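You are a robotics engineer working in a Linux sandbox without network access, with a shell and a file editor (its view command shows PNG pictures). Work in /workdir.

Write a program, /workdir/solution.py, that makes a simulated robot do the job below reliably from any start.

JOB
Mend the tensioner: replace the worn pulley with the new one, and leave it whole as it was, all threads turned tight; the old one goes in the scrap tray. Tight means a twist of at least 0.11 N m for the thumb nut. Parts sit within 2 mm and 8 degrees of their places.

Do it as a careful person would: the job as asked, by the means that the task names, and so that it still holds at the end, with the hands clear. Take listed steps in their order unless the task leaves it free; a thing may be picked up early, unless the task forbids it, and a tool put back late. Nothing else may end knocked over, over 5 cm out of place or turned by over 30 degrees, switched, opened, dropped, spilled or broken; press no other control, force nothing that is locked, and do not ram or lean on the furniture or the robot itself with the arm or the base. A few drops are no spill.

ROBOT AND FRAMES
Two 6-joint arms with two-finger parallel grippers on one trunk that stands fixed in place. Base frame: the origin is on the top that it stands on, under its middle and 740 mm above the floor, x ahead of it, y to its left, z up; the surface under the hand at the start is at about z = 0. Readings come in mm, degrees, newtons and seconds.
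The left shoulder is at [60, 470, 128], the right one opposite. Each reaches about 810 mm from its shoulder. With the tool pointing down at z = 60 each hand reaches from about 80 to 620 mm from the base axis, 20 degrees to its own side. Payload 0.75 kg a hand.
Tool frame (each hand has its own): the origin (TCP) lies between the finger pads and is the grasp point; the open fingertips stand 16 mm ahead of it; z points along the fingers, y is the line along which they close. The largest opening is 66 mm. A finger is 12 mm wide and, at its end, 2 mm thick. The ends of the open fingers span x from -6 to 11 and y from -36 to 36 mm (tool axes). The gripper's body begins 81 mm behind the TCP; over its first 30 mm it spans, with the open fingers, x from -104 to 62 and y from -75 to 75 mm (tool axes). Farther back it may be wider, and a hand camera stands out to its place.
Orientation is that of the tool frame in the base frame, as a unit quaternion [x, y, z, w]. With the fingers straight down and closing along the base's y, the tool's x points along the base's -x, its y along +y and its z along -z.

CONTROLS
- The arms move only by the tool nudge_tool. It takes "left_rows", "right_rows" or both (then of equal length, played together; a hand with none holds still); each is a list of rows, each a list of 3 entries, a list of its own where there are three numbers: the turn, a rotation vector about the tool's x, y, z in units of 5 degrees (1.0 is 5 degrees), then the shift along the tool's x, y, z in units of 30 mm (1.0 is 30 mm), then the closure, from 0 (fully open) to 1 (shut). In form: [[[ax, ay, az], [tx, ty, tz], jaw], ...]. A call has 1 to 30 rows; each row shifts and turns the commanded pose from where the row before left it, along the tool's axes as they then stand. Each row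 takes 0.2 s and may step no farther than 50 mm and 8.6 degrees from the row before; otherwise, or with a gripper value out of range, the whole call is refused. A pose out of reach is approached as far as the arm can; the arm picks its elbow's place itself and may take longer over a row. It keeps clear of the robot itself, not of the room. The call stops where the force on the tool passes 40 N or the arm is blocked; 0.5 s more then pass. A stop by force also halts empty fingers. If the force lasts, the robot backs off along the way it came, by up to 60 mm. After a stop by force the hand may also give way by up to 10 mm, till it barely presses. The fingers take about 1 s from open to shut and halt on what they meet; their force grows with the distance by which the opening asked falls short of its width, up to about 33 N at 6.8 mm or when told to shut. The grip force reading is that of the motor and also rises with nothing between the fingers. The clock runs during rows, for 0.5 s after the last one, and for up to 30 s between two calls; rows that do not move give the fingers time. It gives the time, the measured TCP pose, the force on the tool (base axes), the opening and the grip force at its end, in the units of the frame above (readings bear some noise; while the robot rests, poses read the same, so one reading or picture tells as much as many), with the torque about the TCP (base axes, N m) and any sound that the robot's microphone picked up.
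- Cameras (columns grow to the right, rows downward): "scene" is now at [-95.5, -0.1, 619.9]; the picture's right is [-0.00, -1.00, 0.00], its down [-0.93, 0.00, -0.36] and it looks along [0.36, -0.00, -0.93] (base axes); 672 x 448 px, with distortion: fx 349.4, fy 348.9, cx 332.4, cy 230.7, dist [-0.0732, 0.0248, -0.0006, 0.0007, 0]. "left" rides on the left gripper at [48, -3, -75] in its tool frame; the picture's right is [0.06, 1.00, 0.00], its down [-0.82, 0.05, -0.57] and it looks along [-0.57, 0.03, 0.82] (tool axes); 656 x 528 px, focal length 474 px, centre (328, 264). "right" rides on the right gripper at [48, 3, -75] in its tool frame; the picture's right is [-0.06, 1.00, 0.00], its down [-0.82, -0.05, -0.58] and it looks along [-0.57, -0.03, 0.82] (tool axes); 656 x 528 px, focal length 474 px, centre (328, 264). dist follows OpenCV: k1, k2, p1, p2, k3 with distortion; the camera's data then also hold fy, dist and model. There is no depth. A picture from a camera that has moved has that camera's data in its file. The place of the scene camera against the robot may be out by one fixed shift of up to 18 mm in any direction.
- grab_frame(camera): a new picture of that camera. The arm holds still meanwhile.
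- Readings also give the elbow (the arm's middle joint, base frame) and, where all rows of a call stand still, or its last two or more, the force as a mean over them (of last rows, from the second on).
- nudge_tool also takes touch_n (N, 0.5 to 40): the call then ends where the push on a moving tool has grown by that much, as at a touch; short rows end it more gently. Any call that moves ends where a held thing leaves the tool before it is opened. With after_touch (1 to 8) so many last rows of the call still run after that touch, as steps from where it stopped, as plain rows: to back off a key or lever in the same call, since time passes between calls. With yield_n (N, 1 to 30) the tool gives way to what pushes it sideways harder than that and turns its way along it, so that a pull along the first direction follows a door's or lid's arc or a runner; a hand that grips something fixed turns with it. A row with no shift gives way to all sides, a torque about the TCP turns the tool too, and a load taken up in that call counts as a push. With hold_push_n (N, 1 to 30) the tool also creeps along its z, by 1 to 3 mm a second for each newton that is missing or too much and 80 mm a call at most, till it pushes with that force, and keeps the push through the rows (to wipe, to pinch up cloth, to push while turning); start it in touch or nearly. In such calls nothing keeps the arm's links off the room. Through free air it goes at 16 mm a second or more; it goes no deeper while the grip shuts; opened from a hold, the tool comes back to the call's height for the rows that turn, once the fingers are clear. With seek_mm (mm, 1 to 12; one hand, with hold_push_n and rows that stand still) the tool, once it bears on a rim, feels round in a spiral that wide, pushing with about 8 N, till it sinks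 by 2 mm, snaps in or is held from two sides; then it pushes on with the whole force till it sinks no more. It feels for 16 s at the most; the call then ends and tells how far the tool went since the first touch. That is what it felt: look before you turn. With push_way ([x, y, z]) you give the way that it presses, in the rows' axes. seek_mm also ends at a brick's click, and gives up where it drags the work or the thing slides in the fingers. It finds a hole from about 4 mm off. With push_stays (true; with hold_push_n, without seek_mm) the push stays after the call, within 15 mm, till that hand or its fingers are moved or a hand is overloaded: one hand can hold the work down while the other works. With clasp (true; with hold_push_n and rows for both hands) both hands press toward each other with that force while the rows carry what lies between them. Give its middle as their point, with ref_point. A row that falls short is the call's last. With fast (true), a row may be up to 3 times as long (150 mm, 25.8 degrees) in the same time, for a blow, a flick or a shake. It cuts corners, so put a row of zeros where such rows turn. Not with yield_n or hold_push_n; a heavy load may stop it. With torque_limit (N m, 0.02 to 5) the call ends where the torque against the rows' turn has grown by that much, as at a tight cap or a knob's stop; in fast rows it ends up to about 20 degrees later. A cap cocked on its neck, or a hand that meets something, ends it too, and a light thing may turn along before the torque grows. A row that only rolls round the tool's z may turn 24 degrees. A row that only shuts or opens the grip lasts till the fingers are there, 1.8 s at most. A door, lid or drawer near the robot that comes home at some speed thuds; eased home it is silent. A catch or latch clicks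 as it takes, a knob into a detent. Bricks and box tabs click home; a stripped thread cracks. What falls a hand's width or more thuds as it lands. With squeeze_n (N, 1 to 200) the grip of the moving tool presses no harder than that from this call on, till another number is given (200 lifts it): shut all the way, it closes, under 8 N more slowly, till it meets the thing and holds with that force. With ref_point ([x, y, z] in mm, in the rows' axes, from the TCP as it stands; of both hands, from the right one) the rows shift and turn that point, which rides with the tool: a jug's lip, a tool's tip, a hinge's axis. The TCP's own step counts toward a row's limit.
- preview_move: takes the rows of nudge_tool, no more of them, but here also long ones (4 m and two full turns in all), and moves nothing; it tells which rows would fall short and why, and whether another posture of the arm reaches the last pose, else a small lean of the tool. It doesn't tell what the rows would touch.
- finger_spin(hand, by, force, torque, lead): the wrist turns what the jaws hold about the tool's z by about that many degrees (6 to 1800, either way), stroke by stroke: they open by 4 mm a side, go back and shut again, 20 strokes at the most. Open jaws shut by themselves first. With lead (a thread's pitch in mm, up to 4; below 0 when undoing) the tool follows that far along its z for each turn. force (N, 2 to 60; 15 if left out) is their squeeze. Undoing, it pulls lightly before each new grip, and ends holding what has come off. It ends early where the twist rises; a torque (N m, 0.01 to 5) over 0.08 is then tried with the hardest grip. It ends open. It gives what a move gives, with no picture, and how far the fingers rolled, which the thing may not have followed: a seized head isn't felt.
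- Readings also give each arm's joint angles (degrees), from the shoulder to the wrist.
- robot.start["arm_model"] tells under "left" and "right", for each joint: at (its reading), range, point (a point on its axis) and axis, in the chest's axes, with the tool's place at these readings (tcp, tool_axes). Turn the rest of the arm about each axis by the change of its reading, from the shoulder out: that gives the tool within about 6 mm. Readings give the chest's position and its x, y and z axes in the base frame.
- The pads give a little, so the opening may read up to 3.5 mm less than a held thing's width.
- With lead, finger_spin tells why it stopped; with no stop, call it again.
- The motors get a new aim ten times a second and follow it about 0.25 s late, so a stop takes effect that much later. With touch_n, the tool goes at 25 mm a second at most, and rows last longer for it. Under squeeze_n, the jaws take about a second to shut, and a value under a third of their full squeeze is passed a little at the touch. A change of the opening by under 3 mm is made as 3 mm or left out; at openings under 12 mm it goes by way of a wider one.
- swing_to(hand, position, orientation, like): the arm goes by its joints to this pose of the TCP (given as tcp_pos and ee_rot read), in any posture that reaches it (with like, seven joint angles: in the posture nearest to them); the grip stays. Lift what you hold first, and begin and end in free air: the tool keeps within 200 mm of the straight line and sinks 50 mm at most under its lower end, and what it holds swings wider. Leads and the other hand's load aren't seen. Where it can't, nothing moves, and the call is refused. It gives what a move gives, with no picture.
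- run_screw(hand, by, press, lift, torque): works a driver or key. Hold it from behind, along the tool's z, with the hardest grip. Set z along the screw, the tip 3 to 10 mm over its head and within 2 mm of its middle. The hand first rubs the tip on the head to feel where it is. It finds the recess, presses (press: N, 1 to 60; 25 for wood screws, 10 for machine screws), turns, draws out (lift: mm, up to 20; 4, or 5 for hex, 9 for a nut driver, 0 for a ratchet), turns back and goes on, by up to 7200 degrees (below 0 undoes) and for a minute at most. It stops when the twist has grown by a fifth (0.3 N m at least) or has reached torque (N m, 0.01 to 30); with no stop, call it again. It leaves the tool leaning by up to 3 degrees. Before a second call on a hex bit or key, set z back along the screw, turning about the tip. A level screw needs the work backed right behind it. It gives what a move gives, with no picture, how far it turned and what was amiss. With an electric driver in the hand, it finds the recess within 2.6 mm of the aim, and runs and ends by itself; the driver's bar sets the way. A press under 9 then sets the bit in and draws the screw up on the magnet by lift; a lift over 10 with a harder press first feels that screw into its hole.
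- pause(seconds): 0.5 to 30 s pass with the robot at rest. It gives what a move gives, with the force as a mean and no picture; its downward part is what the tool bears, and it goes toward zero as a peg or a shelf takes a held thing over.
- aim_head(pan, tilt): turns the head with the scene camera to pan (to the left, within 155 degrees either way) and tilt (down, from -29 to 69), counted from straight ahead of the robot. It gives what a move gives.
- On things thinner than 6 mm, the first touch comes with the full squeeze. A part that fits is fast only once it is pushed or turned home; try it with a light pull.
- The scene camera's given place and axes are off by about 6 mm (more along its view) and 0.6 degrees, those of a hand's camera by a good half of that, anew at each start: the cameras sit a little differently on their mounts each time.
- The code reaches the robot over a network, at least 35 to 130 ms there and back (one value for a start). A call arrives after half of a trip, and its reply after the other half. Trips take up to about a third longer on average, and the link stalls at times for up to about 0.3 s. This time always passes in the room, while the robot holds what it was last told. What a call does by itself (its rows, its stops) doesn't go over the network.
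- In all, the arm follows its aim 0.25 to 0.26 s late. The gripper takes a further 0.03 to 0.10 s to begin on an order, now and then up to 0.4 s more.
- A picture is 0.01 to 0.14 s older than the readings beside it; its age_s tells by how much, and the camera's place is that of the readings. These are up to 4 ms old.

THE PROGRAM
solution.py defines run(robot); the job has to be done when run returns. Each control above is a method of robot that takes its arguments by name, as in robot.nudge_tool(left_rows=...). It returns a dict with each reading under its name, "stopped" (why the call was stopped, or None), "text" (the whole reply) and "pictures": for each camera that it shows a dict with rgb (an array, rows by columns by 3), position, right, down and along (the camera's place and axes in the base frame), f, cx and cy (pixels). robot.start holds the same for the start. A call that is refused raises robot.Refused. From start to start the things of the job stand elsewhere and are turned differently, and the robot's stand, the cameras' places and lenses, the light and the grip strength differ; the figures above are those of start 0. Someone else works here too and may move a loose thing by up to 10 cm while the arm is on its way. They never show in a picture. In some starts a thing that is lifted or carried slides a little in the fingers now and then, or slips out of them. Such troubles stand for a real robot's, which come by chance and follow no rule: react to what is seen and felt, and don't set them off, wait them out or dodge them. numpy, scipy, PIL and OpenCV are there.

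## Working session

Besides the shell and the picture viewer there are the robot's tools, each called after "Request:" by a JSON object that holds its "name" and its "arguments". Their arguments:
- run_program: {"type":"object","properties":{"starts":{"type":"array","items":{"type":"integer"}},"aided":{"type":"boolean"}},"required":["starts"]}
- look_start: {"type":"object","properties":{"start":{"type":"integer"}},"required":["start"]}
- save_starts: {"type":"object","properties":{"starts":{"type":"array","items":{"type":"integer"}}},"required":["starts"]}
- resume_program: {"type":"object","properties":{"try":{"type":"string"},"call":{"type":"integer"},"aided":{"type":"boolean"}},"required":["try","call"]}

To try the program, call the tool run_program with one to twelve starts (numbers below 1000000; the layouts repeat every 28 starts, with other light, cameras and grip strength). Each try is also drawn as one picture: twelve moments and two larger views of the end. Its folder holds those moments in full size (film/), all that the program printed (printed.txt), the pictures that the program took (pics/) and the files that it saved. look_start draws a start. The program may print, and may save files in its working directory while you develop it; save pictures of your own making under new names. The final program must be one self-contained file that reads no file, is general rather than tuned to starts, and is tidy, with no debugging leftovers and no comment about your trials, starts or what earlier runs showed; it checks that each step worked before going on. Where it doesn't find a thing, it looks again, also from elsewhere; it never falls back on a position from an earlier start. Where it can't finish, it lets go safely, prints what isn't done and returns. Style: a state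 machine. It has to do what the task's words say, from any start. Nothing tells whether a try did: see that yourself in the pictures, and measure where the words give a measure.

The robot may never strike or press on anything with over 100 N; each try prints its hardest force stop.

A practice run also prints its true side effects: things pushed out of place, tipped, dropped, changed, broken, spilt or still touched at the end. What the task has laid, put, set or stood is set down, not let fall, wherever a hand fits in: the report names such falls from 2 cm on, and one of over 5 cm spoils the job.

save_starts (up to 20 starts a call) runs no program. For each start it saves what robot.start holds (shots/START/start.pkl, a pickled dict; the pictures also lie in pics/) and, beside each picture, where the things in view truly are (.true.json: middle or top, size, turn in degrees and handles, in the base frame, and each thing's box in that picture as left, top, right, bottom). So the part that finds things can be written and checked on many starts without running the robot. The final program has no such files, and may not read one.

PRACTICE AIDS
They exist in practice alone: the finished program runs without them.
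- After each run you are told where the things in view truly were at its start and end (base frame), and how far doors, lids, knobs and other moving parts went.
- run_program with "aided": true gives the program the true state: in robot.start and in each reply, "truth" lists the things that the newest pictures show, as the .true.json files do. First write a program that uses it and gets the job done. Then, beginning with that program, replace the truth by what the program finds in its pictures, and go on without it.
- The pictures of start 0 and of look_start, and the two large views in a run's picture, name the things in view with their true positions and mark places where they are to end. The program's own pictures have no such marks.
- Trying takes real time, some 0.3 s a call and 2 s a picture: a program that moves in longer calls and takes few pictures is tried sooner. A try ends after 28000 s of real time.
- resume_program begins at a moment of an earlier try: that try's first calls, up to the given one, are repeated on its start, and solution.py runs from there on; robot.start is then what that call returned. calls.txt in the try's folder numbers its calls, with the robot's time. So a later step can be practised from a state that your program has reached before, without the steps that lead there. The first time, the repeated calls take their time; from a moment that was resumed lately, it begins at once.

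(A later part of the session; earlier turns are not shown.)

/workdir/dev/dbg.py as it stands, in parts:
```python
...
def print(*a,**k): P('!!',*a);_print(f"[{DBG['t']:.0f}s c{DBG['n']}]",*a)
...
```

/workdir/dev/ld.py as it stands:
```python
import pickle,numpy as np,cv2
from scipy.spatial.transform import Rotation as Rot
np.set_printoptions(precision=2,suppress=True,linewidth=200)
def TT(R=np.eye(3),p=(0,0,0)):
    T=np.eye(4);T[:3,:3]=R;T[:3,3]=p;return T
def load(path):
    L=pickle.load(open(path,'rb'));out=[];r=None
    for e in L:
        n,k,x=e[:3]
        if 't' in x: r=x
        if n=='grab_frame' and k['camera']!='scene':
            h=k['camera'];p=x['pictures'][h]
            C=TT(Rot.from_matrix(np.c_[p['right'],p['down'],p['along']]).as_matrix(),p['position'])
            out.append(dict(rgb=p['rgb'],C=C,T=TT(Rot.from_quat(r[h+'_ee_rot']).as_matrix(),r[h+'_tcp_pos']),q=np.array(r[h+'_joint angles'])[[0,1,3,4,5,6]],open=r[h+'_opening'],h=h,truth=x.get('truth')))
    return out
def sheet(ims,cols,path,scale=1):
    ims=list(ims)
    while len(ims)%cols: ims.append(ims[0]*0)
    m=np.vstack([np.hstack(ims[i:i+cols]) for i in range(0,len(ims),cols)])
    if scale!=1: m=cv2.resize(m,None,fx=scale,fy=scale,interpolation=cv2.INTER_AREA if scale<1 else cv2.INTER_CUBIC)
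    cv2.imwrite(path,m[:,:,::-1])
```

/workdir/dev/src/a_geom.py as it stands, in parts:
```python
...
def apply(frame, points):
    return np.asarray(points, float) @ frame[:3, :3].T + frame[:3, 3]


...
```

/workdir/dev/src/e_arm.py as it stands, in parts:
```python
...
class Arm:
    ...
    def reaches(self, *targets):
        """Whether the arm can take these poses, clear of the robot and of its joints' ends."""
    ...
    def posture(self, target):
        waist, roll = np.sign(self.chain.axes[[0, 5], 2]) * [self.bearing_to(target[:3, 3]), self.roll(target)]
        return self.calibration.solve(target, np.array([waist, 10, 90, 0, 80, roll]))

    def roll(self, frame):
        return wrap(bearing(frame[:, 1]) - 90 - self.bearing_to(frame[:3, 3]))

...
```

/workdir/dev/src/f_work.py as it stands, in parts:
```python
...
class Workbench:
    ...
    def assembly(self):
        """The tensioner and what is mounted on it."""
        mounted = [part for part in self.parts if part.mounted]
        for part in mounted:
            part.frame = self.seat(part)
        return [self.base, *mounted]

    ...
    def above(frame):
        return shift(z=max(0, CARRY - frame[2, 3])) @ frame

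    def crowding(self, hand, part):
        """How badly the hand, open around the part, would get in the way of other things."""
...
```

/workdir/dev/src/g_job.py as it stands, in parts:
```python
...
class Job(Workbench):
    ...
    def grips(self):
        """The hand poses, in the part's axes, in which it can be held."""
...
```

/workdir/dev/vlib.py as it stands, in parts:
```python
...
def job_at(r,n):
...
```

Request:
{"name": "run_program", "arguments": {"starts": [59,60,61,62,63,64,65,66,67,68,69,70]}}

```text
start 59: the program ran to its end; ended at 1014 s after 760 calls; force stops 0; side effects: none; picture: runs/028_start59/film.png
truly, at the start (base frame, mm): tensioner arm middle [184.0, 30.0, 33.0], turned -69.0 degrees; pulley middle [74.0, 211.0, 21.0], turned -97.0 degrees; pulley middle [196.0, -1.0, 45.0], turned -69.0 degrees; cage side plate middle [184.0, 30.0, 55.0], turned -69.0 degrees; thumb nut middle [172.0, 62.0, 64.0], turned -69.0 degrees; thumb nut middle [196.0, -1.0, 64.0], turned -69.0 degrees; worn pulley middle [172.0, 62.0, 45.0], turned -69.0 degrees; scrap tray top [145.0, -211.0, 4.0], turned -120.0 degrees; tensioner leaflet middle [397.0, 36.0, 133.0], turned -86.0 degrees; scrap tray middle [145.0, -211.0, 13.0], turned -120.0 degrees; spare part board middle [74.0, 211.0, 12.0], turned -97.0 degrees; orange t-shirt middle [304.0, -550.0, 30.0], its own corners (two of the hem, then the upper outer ends) [[226.0, -529.0, 2.0], [292.0, -579.0, 5.0], [291.0, -636.0, 1.0], [248.0, -461.0, 1.0]], the middle of its top edge [402.0, -575.0, 9.0], 18% lying open
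truly, at the end (base frame, mm): tensioner arm middle [184.0, 31.0, 33.0], turned -68.0 degrees; pulley middle [171.0, 63.0, 45.0], turned -68.0 degrees; pulley middle [197.0, -1.0, 45.0], turned -68.0 degrees; cage side plate middle [184.0, 31.0, 55.0], turned -68.0 degrees; thumb nut middle [172.0, 63.0, 64.0], turned -145.0 degrees; thumb nut middle [197.0, 0.0, 64.0], turned -149.0 degrees; worn pulley middle [146.0, -215.0, 8.0], turned 17.0 degrees; scrap tray top [145.0, -211.0, 4.0], turned -120.0 degrees; orange t-shirt middle [304.0, -550.0, 30.0], its own corners (two of the hem, then the upper outer ends) [[226.0, -529.0, 2.0], [292.0, -579.0, 5.0], [291.0, -636.0, 1.0], [248.0, -461.0, 1.0]], the middle of its top edge [402.0, -575.0, 9.0], 18% lying open; scrap tray middle [145.0, -211.0, 13.0], turned -120.0 degrees; spare part board middle [74.0, 211.0, 12.0], turned -97.0 degrees; tensioner leaflet middle [397.0, 36.0, 133.0], turned -86.0 degrees
[799s c601] The first thumb nut is tight at 0.23 N m.
[998s c754] The second thumb nut is tight at 0.22 N m.
[1014s c760] The tensioner is mended.
[1014s c760] END

start 60: the program ran to its end; ended at 983 s after 731 calls; force stops 0; side effects: none; picture: runs/028_start60/film.png
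truly, at the start (base frame, mm): tensioner arm middle [142.0, 35.0, 33.0], turned -106.0 degrees; pulley middle [115.0, 208.0, 21.0], turned -95.0 degrees; pulley middle [132.0, 2.0, 45.0], turned -106.0 degrees; cage side plate middle [142.0, 35.0, 55.0], turned -106.0 degrees; thumb nut middle [151.0, 67.0, 64.0], turned -106.0 degrees; thumb nut middle [132.0, 2.0, 64.0], turned -106.0 degrees; worn pulley middle [151.0, 67.0, 45.0], turned -106.0 degrees; scrap tray top [92.0, -147.0, 4.0], turned -92.0 degrees; tensioner leaflet middle [366.0, -27.0, 133.0], turned -82.0 degrees; spare part board middle [115.0, 208.0, 12.0], turned -95.0 degrees; scrap tray middle [92.0, -147.0, 13.0], turned -92.0 degrees
truly, at the end (base frame, mm): tensioner arm middle [141.0, 35.0, 33.0], turned -106.0 degrees; pulley middle [151.0, 67.0, 45.0], turned -106.0 degrees; pulley middle [132.0, 2.0, 45.0], turned -106.0 degrees; cage side plate middle [141.0, 35.0, 55.0], turned -106.0 degrees; thumb nut middle [151.0, 68.0, 64.0], turned -151.0 degrees; thumb nut middle [132.0, 2.0, 64.0], turned -155.0 degrees; worn pulley middle [90.0, -148.0, 8.0], turned -167.0 degrees; scrap tray top [92.0, -147.0, 4.0], turned -92.0 degrees; orange t-shirt middle [303.0, -550.0, 30.0], its own corners (two of the hem, then the upper outer ends) [[226.0, -529.0, 2.0], [292.0, -579.0, 5.0], [291.0, -636.0, 1.0], [248.0, -461.0, 1.0]], the middle of its top edge [402.0, -575.0, 9.0], 18% lying open; spare part board middle [115.0, 208.0, 12.0], turned -95.0 degrees; scrap tray middle [92.0, -147.0, 13.0], turned -92.0 degrees; tensioner leaflet middle [366.0, -27.0, 133.0], turned -82.0 degrees
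[550s c402] MOUNT: the side plate stands 2.5 mm too high
[762s c570] The first thumb nut is tight at 0.26 N m.
[966s c725] The second thumb nut is tight at 0.29 N m.
[983s c731] The tensioner is mended.
[983s c731] END

start 61: the program ran to its end; ended at 968 s after 717 calls; force stops 0; side effects: none; picture: runs/028_start61/film.png
truly, at the start (base frame, mm): tensioner arm middle [163.0, -25.0, 33.0], turned -84.0 degrees; pulley middle [121.0, 265.0, 21.0], turned -107.0 degrees; pulley middle [166.0, -59.0, 45.0], turned -84.0 degrees; cage side plate middle [163.0, -25.0, 55.0], turned -84.0 degrees; thumb nut middle [159.0, 8.0, 64.0], turned -84.0 degrees; thumb nut middle [166.0, -59.0, 64.0], turned -84.0 degrees; worn pulley middle [159.0, 8.0, 45.0], turned -84.0 degrees; scrap tray top [137.0, -231.0, 4.0], turned -77.0 degrees; tensioner leaflet middle [390.0, -30.0, 133.0], turned -84.0 degrees; orange t-shirt middle [304.0, -550.0, 30.0], its own corners (two of the hem, then the upper outer ends) [[226.0, -529.0, 2.0], [292.0, -579.0, 5.0], [291.0, -636.0, 1.0], [248.0, -461.0, 1.0]], the middle of its top edge [402.0, -575.0, 9.0], 18% lying open; scrap tray middle [137.0, -231.0, 13.0], turned -77.0 degrees; spare part board middle [121.0, 265.0, 12.0], turned -107.0 degrees
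truly, at the end (base frame, mm): tensioner arm middle [163.0, -25.0, 33.0], turned -84.0 degrees; pulley middle [159.0, 9.0, 45.0], turned -83.0 degrees; pulley middle [167.0, -59.0, 45.0], turned -84.0 degrees; bearing cover middle [167.0, -59.0, 51.0], turned -84.0 degrees; cage side plate middle [163.0, -26.0, 55.0], turned -84.0 degrees; thumb nut middle [159.0, 8.0, 64.0], turned -138.0 degrees; thumb nut middle [166.0, -59.0, 64.0], turned -147.0 degrees; worn pulley middle [135.0, -232.0, 8.0], turned -91.0 degrees; scrap tray top [137.0, -231.0, 4.0], turned -77.0 degrees; orange t-shirt middle [304.0, -550.0, 30.0], its own corners (two of the hem, then the upper outer ends) [[226.0, -529.0, 2.0], [292.0, -579.0, 5.0], [291.0, -636.0, 1.0], [248.0, -461.0, 1.0]], the middle of its top edge [402.0, -575.0, 9.0], 18% lying open; spare part board middle [120.0, 265.0, 12.0], turned -107.0 degrees; scrap tray middle [137.0, -231.0, 13.0], turned -77.0 degrees; tensioner leaflet middle [390.0, -30.0, 133.0], turned -84.0 degrees
[74s c42] UNSCREW: the second thumb nut is not in sight
[775s c577] The first thumb nut is tight at 0.24 N m.
[953s c711] The second thumb nut is tight at 0.23 N m.
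[968s c717] The tensioner is mended.
[968s c717] END

start 62: the program ran to its end; ended at 920 s after 705 calls; force stops 0; side effects: none; picture: runs/028_start62/film.png
truly, at the start (base frame, mm): tensioner arm middle [189.0, 71.0, 33.0], turned -82.0 degrees; pulley middle [68.0, 284.0, 21.0], turned -78.0 degrees; pulley middle [194.0, 38.0, 45.0], turned -82.0 degrees; cage side plate middle [189.0, 71.0, 55.0], turned -82.0 degrees; thumb nut middle [185.0, 105.0, 64.0], turned -82.0 degrees; thumb nut middle [194.0, 38.0, 64.0], turned -82.0 degrees; worn pulley middle [185.0, 105.0, 45.0], turned -82.0 degrees; scrap tray top [115.0, -132.0, 4.0], turned -86.0 degrees; tensioner leaflet middle [394.0, 91.0, 133.0], turned -100.0 degrees; scrap tray middle [115.0, -132.0, 13.0], turned -86.0 degrees; spare part board middle [68.0, 284.0, 12.0], turned -78.0 degrees; orange t-shirt middle [304.0, -450.0, 30.0], its own corners (two of the hem, then the upper outer ends) [[226.0, -429.0, 2.0], [292.0, -479.0, 5.0], [291.0, -536.0, 1.0], [248.0, -361.0, 1.0]], the middle of its top edge [402.0, -475.0, 9.0], 18% lying open
truly, at the end (base frame, mm): tensioner arm middle [189.0, 71.0, 33.0], turned -82.0 degrees; pulley middle [185.0, 105.0, 45.0], turned -82.0 degrees; pulley middle [194.0, 38.0, 45.0], turned -82.0 degrees; cage side plate middle [189.0, 72.0, 55.0], turned -82.0 degrees; thumb nut middle [185.0, 105.0, 64.0], turned -136.0 degrees; thumb nut middle [194.0, 38.0, 64.0], turned -147.0 degrees; worn pulley middle [115.0, -129.0, 8.0], turned -55.0 degrees; scrap tray top [117.0, -130.0, 4.0], turned -86.0 degrees; orange t-shirt middle [304.0, -450.0, 30.0], its own corners (two of the hem, then the upper outer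 ends) [[226.0, -429.0, 2.0], [292.0, -479.0, 5.0], [291.0, -536.0, 1.0], [248.0, -361.0, 1.0]], the middle of its top edge [402.0, -475.0, 9.0], 18% lying open; spare part board middle [68.0, 284.0, 12.0], turned -78.0 degrees; tensioner leaflet middle [394.0, 91.0, 133.0], turned -100.0 degrees; scrap tray middle [117.0, -130.0, 13.0], turned -86.0 degrees
[684s c528] The first thumb nut is tight at 0.22 N m.
[888s c688] The second thumb nut is tight at 0.25 N m.
[920s c705] The tensioner is mended.
[920s c705] END

start 63: the program ran to its end; ended at 1034 s after 803 calls; force stops 0; side effects: none; picture: runs/028_start63/film.png
truly, at the start (base frame, mm): tensioner arm middle [101.0, 101.0, 33.0], turned -89.0 degrees; pulley middle [152.0, 317.0, 21.0], turned -113.0 degrees; pulley middle [102.0, 67.0, 45.0], turned -89.0 degrees; cage side plate middle [101.0, 101.0, 55.0], turned -89.0 degrees; thumb nut middle [100.0, 135.0, 64.0], turned -89.0 degrees; thumb nut middle [102.0, 67.0, 64.0], turned -89.0 degrees; worn pulley middle [100.0, 135.0, 45.0], turned -89.0 degrees; scrap tray top [137.0, -104.0, 4.0], turned -87.0 degrees; orange t-shirt middle [303.0, -450.0, 30.0], its own corners (two of the hem, then the upper outer ends) [[226.0, -429.0, 2.0], [292.0, -479.0, 5.0], [291.0, -536.0, 1.0], [248.0, -361.0, 1.0]], the middle of its top edge [402.0, -475.0, 9.0], 18% lying open; spare part board middle [152.0, 317.0, 12.0], turned -113.0 degrees
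truly, at the end (base frame, mm): tensioner arm middle [101.0, 104.0, 33.0], turned -89.0 degrees; pulley middle [101.0, 138.0, 45.0], turned -89.0 degrees; pulley middle [102.0, 70.0, 45.0], turned -89.0 degrees; cage side plate middle [101.0, 104.0, 55.0], turned -89.0 degrees; thumb nut middle [100.0, 138.0, 64.0], turned 174.0 degrees; thumb nut middle [102.0, 70.0, 64.0], turned -159.0 degrees; worn pulley middle [137.0, -104.0, 8.0], turned -26.0 degrees; scrap tray top [137.0, -104.0, 4.0], turned -87.0 degrees; orange t-shirt middle [303.0, -450.0, 30.0], its own corners (two of the hem, then the upper outer ends) [[226.0, -429.0, 2.0], [292.0, -479.0, 5.0], [291.0, -536.0, 1.0], [248.0, -361.0, 1.0]], the middle of its top edge [402.0, -475.0, 9.0], 18% lying open; spare part board middle [152.0, 317.0, 12.0], turned -113.0 degrees; tensioner leaflet middle [380.0, 60.0, 133.0], turned -78.0 degrees; scrap tray middle [137.0, -104.0, 13.0], turned -87.0 degrees
[262s c164] TAKE_OFF: the first thumb nut does not come off
[519s c397] MOUNT: the side plate stands 2.3 mm too high
[749s c589] The first thumb nut is tight at 0.22 N m.
[1000s c786] The second thumb nut is tight at 0.23 N m.
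[1034s c803] The tensioner is mended.
[1034s c803] END

start 64: the program ran to its end; ended at 964 s after 688 calls; force stops 0; side effects: none; picture: runs/028_start64/film.png
truly, at the start (base frame, mm): tensioner arm middle [187.0, 55.0, 33.0], turned -111.0 degrees; pulley middle [112.0, 260.0, 21.0], turned -93.0 degrees; pulley middle [175.0, 23.0, 45.0], turned -111.0 degrees; cage side plate middle [187.0, 55.0, 55.0], turned -111.0 degrees; thumb nut middle [199.0, 87.0, 64.0], turned -111.0 degrees; thumb nut middle [175.0, 23.0, 64.0], turned -111.0 degrees; worn pulley middle [199.0, 87.0, 45.0], turned -111.0 degrees; scrap tray top [90.0, -229.0, 4.0], turned -120.0 degrees; tensioner leaflet middle [385.0, -46.0, 133.0], turned -92.0 degrees; spare part board middle [112.0, 260.0, 12.0], turned -93.0 degrees; scrap tray middle [90.0, -229.0, 13.0], turned -120.0 degrees
truly, at the end (base frame, mm): tensioner arm middle [187.0, 55.0, 33.0], turned -111.0 degrees; pulley middle [199.0, 87.0, 45.0], turned -112.0 degrees; pulley middle [174.0, 24.0, 45.0], turned -111.0 degrees; cage side plate middle [187.0, 55.0, 55.0], turned -112.0 degrees; thumb nut middle [199.0, 87.0, 64.0], turned -156.0 degrees; thumb nut middle [174.0, 23.0, 64.0], turned 176.0 degrees; worn pulley middle [91.0, -229.0, 8.0], turned -14.0 degrees; scrap tray top [90.0, -229.0, 4.0], turned -120.0 degrees; orange t-shirt middle [303.0, -550.0, 30.0], its own corners (two of the hem, then the upper outer ends) [[226.0, -529.0, 2.0], [292.0, -579.0, 5.0], [291.0, -636.0, 1.0], [248.0, -461.0, 1.0]], the middle of its top edge [402.0, -575.0, 9.0], 18% lying open; spare part board middle [111.0, 261.0, 12.0], turned -93.0 degrees; scrap tray middle [90.0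, -229.0, 13.0], turned -120.0 degrees; tensioner leaflet middle [385.0, -46.0, 133.0], turned -92.0 degrees
[737s c526] The first thumb nut is tight at 0.25 N m.
[947s c682] The second thumb nut is tight at 0.22 N m.
[964s c688] The tensioner is mended.
[964s c688] END

start 65: the program ran to its end; ended at 965 s after 706 calls; force stops 0; side effects: none; picture: runs/028_start65/film.png
truly, at the start (base frame, mm): tensioner arm middle [119.0, 49.0, 33.0], turned -78.0 degrees; pulley middle [105.0, 233.0, 21.0], turned -73.0 degrees; pulley middle [126.0, 16.0, 45.0], turned -78.0 degrees; cage side plate middle [119.0, 49.0, 55.0], turned -78.0 degrees; thumb nut middle [112.0, 82.0, 64.0], turned -78.0 degrees; thumb nut middle [126.0, 16.0, 64.0], turned -78.0 degrees; worn pulley middle [112.0, 82.0, 45.0], turned -78.0 degrees; scrap tray top [139.0, -182.0, 4.0], turned -81.0 degrees; tensioner leaflet middle [387.0, 7.0, 133.0], turned -90.0 degrees; scrap tray middle [139.0, -182.0, 13.0], turned -81.0 degrees; spare part board middle [105.0, 233.0, 12.0], turned -73.0 degrees
truly, at the end (base frame, mm): tensioner arm middle [119.0, 49.0, 33.0], turned -78.0 degrees; pulley middle [112.0, 82.0, 45.0], turned -78.0 degrees; pulley middle [126.0, 16.0, 45.0], turned -79.0 degrees; cage side plate middle [119.0, 50.0, 55.0], turned -78.0 degrees; thumb nut middle [112.0, 82.0, 64.0], turned -154.0 degrees; thumb nut middle [126.0, 16.0, 64.0], turned -151.0 degrees; worn pulley middle [141.0, -184.0, 8.0], turned -122.0 degrees; scrap tray top [140.0, -184.0, 4.0], turned -81.0 degrees; orange t-shirt middle [303.0, -550.0, 30.0], its own corners (two of the hem, then the upper outer ends) [[226.0, -529.0, 2.0], [292.0, -579.0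, 5.0], [291.0, -636.0, 1.0], [248.0, -461.0, 1.0]], the middle of its top edge [402.0, -575.0, 9.0], 18% lying open; scrap tray middle [140.0, -184.0, 13.0], turned -81.0 degrees; spare part board middle [105.0, 233.0, 12.0], turned -73.0 degrees
[742s c543] The first thumb nut is tight at 0.28 N m.
[948s c700] The second thumb nut is tight at 0.32 N m.
[965s c706] The tensioner is mended.
[965s c706] END

start 66: the program ran to its end; ended at 1122 s after 803 calls; force stops 0; side effects: none; picture: runs/028_start66/film.png
truly, at the start (base frame, mm): tensioner arm middle [188.0, -42.0, 33.0], turned -111.0 degrees; pulley middle [146.0, 167.0, 21.0], turned -86.0 degrees; pulley middle [176.0, -73.0, 45.0], turned -111.0 degrees; cage side plate middle [188.0, -42.0, 55.0], turned -111.0 degrees; thumb nut middle [200.0, -10.0, 64.0], turned -111.0 degrees; thumb nut middle [176.0, -73.0, 64.0], turned -111.0 degrees; worn pulley middle [200.0, -10.0, 45.0], turned -111.0 degrees; scrap tray top [110.0, -227.0, 4.0], turned -79.0 degrees; tensioner leaflet middle [392.0, -81.0, 133.0], turned -94.0 degrees; scrap tray middle [110.0, -227.0, 13.0], turned -79.0 degrees; orange t-shirt middle [303.0, -650.0, 30.0], its own corners (two of the hem, then the upper outer ends) [[226.0, -629.0, 2.0], [292.0, -679.0, 5.0], [291.0, -736.0, 1.0], [248.0, -561.0, 1.0]], the middle of its top edge [402.0, -675.0, 9.0], 18% lying open
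truly, at the end (base frame, mm): tensioner arm middle [188.0, -42.0, 33.0], turned -111.0 degrees; pulley middle [201.0, -10.0, 45.0], turned -51.0 degrees; pulley middle [176.0, -73.0, 45.0], turned -111.0 degrees; bearing cover middle [200.0, -10.0, 51.0], turned 179.0 degrees; cage side plate middle [188.0, -42.0, 55.0], turned 69.0 degrees; thumb nut middle [200.0, -10.0, 64.0], turned 176.0 degrees; thumb nut middle [176.0, -73.0, 64.0], turned 178.0 degrees; worn pulley middle [108.0, -227.0, 8.0], turned -153.0 degrees; scrap tray top [108.0, -223.0, 4.0], turned -79.0 degrees; orange t-shirt middle [303.0, -650.0, 30.0], its own corners (two of the hem, then the upper outer ends) [[226.0, -629.0, 2.0], [292.0, -679.0, 5.0], [291.0, -736.0, 1.0], [248.0, -561.0, 1.0]], the middle of its top edge [402.0, -675.0, 9.0], 18% lying open; scrap tray middle [108.0, -223.0, 13.0], turned -79.0 degrees; tensioner leaflet middle [392.0, -81.0, 133.0], turned -94.0 degrees; spare part board middle [146.0, 168.0, 12.0], turned -86.0 degrees
[576s c391] MOUNT: the side plate stands 2.2 mm too high
[855s c608] The first thumb nut is tight at 0.35 N m.
[1106s c797] The second thumb nut is tight at 0.32 N m.
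[1121s c803] The tensioner is mended.
[1121s c803] END

start 67: the program ran to its end; ended at 337 s after 223 calls; force stops 0; side effects: none; picture: runs/028_start67/film.png
truly, at the start (base frame, mm): tensioner arm middle [147.0, 7.0, 33.0], turned -81.0 degrees; pulley middle [98.0, 197.0, 21.0], turned -107.0 degrees; pulley middle [152.0, -27.0, 45.0], turned -81.0 degrees; cage side plate middle [147.0, 7.0, 55.0], turned -81.0 degrees; thumb nut middle [142.0, 40.0, 64.0], turned -81.0 degrees; thumb nut middle [152.0, -27.0, 64.0], turned -81.0 degrees; worn pulley middle [142.0, 40.0, 45.0], turned -81.0 degrees; scrap tray top [103.0, -272.0, 4.0], turned -100.0 degrees; tensioner leaflet middle [338.0, -24.0, 133.0], turned -86.0 degrees; spare part board middle [98.0, 197.0, 12.0], turned -107.0 degrees; scrap tray middle [103.0, -272.0, 13.0], turned -100.0 degrees; orange t-shirt middle [303.0, -600.0, 30.0], its own corners (two of the hem, then the upper outer ends) [[226.0, -579.0, 2.0], [292.0, -629.0, 5.0], [291.0, -686.0, 1.0], [248.0, -511.0, 1.0]], the middle of its top edge [402.0, -625.0, 9.0], 18% lying open
truly, at the end (base frame, mm): tensioner arm middle [147.0, 7.0, 33.0], turned -81.0 degrees; pulley middle [98.0, 197.0, 21.0], turned -107.0 degrees; pulley middle [152.0, -27.0, 45.0], turned -81.0 degrees; cage side plate middle [147.0, 7.0, 55.0], turned -81.0 degrees; thumb nut middle [-40.0, 146.0, 7.0], turned 94.0 degrees; thumb nut middle [-13.0, 204.0, 7.0], turned 156.0 degrees; worn pulley middle [142.0, 40.0, 45.0], turned -81.0 degrees; scrap tray top [103.0, -272.0, 4.0], turned -100.0 degrees; orange t-shirt middle [303.0, -600.0, 30.0], its own corners (two of the hem, then the upper outer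 ends) [[226.0, -579.0, 2.0], [292.0, -629.0, 5.0], [291.0, -686.0, 1.0], [248.0, -511.0, 1.0]], the middle of its top edge [402.0, -625.0, 9.0], 18% lying open; scrap tray middle [103.0, -272.0, 13.0], turned -100.0 degrees; spare part board middle [98.0, 197.0, 12.0], turned -107.0 degrees; tensioner leaflet middle [338.0, -24.0, 133.0], turned -86.0 degrees
[302s c187] TAKE_OFF: the left hand finds no room for the side plate
[305s c191] TAKE_OFF: the left hand finds no room for the side plate
[308s c195] TAKE_OFF: the left hand finds no room for the side plate
[311s c199] TAKE_OFF: the left hand finds no room for the side plate
[314s c203] TAKE_OFF: the left hand finds no room for the side plate
[317s c207] TAKE_OFF: the left hand finds no room for the side plate
[320s c211] TAKE_OFF: the left hand finds no room for the side plate
[322s c215] TAKE_OFF: the left hand finds no room for the side plate
[326s c219] TAKE_OFF: the left hand finds no room for the side plate
[337s c223] Not done: scrap the worn pulley, mount the new pulley, mount the bearing cover, mount the side plate, mount the first thumb nut, mount the second thumb nut
[337s c223] END

start 68: the program ran to its end; ended at 970 s after 718 calls; force stops 0; side effects: none; picture: runs/028_start68/film.png
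truly, at the start (base frame, mm): tensioner arm middle [148.0, 62.0, 33.0], turned -81.0 degrees; pulley middle [133.0, 248.0, 21.0], turned -97.0 degrees; pulley middle [153.0, 29.0, 45.0], turned -81.0 degrees; cage side plate middle [148.0, 62.0, 55.0], turned -81.0 degrees; thumb nut middle [142.0, 96.0, 64.0], turned -81.0 degrees; thumb nut middle [153.0, 29.0, 64.0], turned -81.0 degrees; worn pulley middle [142.0, 96.0, 45.0], turned -81.0 degrees; scrap tray top [131.0, -249.0, 4.0], turned -100.0 degrees; tensioner leaflet middle [363.0, 40.0, 133.0], turned -84.0 degrees; scrap tray middle [131.0, -249.0, 13.0], turned -100.0 degrees; spare part board middle [133.0, 248.0, 12.0], turned -97.0 degrees
truly, at the end (base frame, mm): tensioner arm middle [148.0, 62.0, 33.0], turned -81.0 degrees; pulley middle [143.0, 96.0, 45.0], turned -81.0 degrees; pulley middle [153.0, 29.0, 45.0], turned -81.0 degrees; cage side plate middle [148.0, 62.0, 55.0], turned -81.0 degrees; thumb nut middle [142.0, 96.0, 64.0], turned -146.0 degrees; thumb nut middle [153.0, 29.0, 64.0], turned -154.0 degrees; worn pulley middle [129.0, -249.0, 8.0], turned -114.0 degrees; scrap tray top [131.0, -249.0, 4.0], turned -100.0 degrees; orange t-shirt middle [303.0, -550.0, 30.0], its own corners (two of the hem, then the upper outer ends) [[226.0, -529.0, 2.0], [292.0, -579.0, 5.0], [291.0, -636.0, 1.0], [248.0, -461.0, 1.0]], the middle of its top edge [402.0, -575.0, 9.0], 18% lying open; spare part board middle [133.0, 249.0, 12.0], turned -97.0 degrees; scrap tray middle [131.0, -249.0, 13.0], turned -100.0 degrees; tensioner leaflet middle [363.0, 40.0, 133.0], turned -84.0 degrees
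[733s c541] The first thumb nut is tight at 0.24 N m.
[955s c712] The second thumb nut is tight at 0.37 N m.
[970s c718] The tensioner is mended.
[970s c718] END

start 69: the program ran to its end; ended at 952 s after 709 calls; force stops 0; side effects: none; picture: runs/028_start69/film.png
truly, at the start (base frame, mm): tensioner arm middle [155.0, -1.0, 33.0], turned -110.0 degrees; pulley middle [85.0, 204.0, 21.0], turned -62.0 degrees; pulley middle [143.0, -33.0, 45.0], turned -110.0 degrees; cage side plate middle [155.0, -1.0, 55.0], turned -110.0 degrees; thumb nut middle [166.0, 31.0, 64.0], turned -110.0 degrees; thumb nut middle [143.0, -33.0, 64.0], turned -110.0 degrees; worn pulley middle [166.0, 31.0, 45.0], turned -110.0 degrees; scrap tray top [144.0, -188.0, 4.0], turned -86.0 degrees; tensioner leaflet middle [384.0, -9.0, 133.0], turned -79.0 degrees; scrap tray middle [144.0, -188.0, 13.0], turned -86.0 degrees; spare part board middle [85.0, 204.0, 12.0], turned -62.0 degrees; orange t-shirt middle [304.0, -550.0, 30.0], its own corners (two of the hem, then the upper outer ends) [[226.0, -529.0, 2.0], [292.0, -579.0, 5.0], [291.0, -636.0, 1.0], [248.0, -461.0, 1.0]], the middle of its top edge [402.0, -575.0, 9.0], 18% lying open
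truly, at the end (base frame, mm): tensioner arm middle [154.0, 0.0, 33.0], turned -110.0 degrees; pulley middle [166.0, 31.0, 45.0], turned -50.0 degrees; pulley middle [143.0, -32.0, 45.0], turned -110.0 degrees; cage side plate middle [154.0, -1.0, 55.0], turned -110.0 degrees; thumb nut middle [166.0, 31.0, 64.0], turned 158.0 degrees; thumb nut middle [143.0, -32.0, 64.0], turned -168.0 degrees; worn pulley middle [144.0, -190.0, 8.0], turned -161.0 degrees; scrap tray top [145.0, -190.0, 4.0], turned -86.0 degrees; orange t-shirt middle [304.0, -550.0, 30.0], its own corners (two of the hem, then the upper outer ends) [[226.0, -529.0, 2.0], [292.0, -579.0, 5.0], [291.0, -636.0, 1.0], [248.0, -461.0, 1.0]], the middle of its top edge [402.0, -575.0, 9.0], 18% lying open; scrap tray middle [145.0, -190.0, 13.0], turned -86.0 degrees; spare part board middle [85.0, 204.0, 12.0], turned -62.0 degrees; tensioner leaflet middle [384.0, -9.0, 133.0], turned -79.0 degrees
[719s c533] The first thumb nut is tight at 0.27 N m.
[936s c703] The second thumb nut is tight at 0.29 N m.
[952s c709] The tensioner is mended.
[952s c709] END

start 70: the program ran to its end; ended at 1037 s after 763 calls; force stops 0; side effects: none; picture: runs/028_start70/film.png
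truly, at the start (base frame, mm): tensioner arm middle [187.0, -21.0, 33.0], turned -108.0 degrees; pulley middle [155.0, 249.0, 21.0], turned -89.0 degrees; pulley middle [176.0, -53.0, 45.0], turned -108.0 degrees; cage side plate middle [187.0, -21.0, 55.0], turned -108.0 degrees; thumb nut middle [197.0, 12.0, 64.0], turned -108.0 degrees; thumb nut middle [176.0, -53.0, 64.0], turned -108.0 degrees; worn pulley middle [197.0, 12.0, 45.0], turned -108.0 degrees; scrap tray top [74.0, -242.0, 4.0], turned -71.0 degrees; tensioner leaflet middle [374.0, -4.0, 133.0], turned -88.0 degrees; spare part board middle [155.0, 249.0, 12.0], turned -89.0 degrees; scrap tray middle [74.0, -242.0, 13.0], turned -71.0 degrees; orange t-shirt middle [303.0, -550.0, 30.0], its own corners (two of the hem, then the upper outer ends) [[226.0, -529.0, 2.0], [292.0, -579.0, 5.0], [291.0, -636.0, 1.0], [248.0, -461.0, 1.0]], the middle of its top edge [402.0, -575.0, 9.0], 18% lying open
truly, at the end (base frame, mm): tensioner arm middle [187.0, -21.0, 33.0], turned -108.0 degrees; pulley middle [198.0, 11.0, 45.0], turned -108.0 degrees; pulley middle [176.0, -53.0, 45.0], turned -108.0 degrees; bearing cover middle [197.0, 12.0, 51.0], turned -108.0 degrees; bearing cover middle [177.0, -53.0, 51.0], turned -108.0 degrees; cage side plate middle [187.0, -21.0, 55.0], turned -108.0 degrees; thumb nut middle [197.0, 12.0, 64.0], turned 180.0 degrees; thumb nut middle [176.0, -53.0, 64.0], turned -179.0 degrees; worn pulley middle [74.0, -240.0, 8.0], turned -145.0 degrees; scrap tray top [72.0, -238.0, 4.0], turned -71.0 degrees; orange t-shirt middle [303.0, -550.0, 30.0], its own corners (two of the hem, then the upper outer ends) [[226.0, -529.0, 2.0], [292.0, -579.0, 5.0],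 [291.0, -636.0, 1.0], [248.0, -461.0, 1.0]], the middle of its top edge [402.0, -575.0, 9.0], 18% lying open; spare part board middle [155.0, 249.0, 12.0], turned -89.0 degrees; scrap tray middle [72.0, -238.0, 13.0], turned -71.0 degrees
[565s c405] MOUNT: the side plate stands 2.4 mm too high
[832s c619] The first thumb nut is tight at 0.30 N m.
[1022s c757] The second thumb nut is tight at 0.31 N m.
[1037s c763] The tensioner is mended.
[1037s c763] END
```

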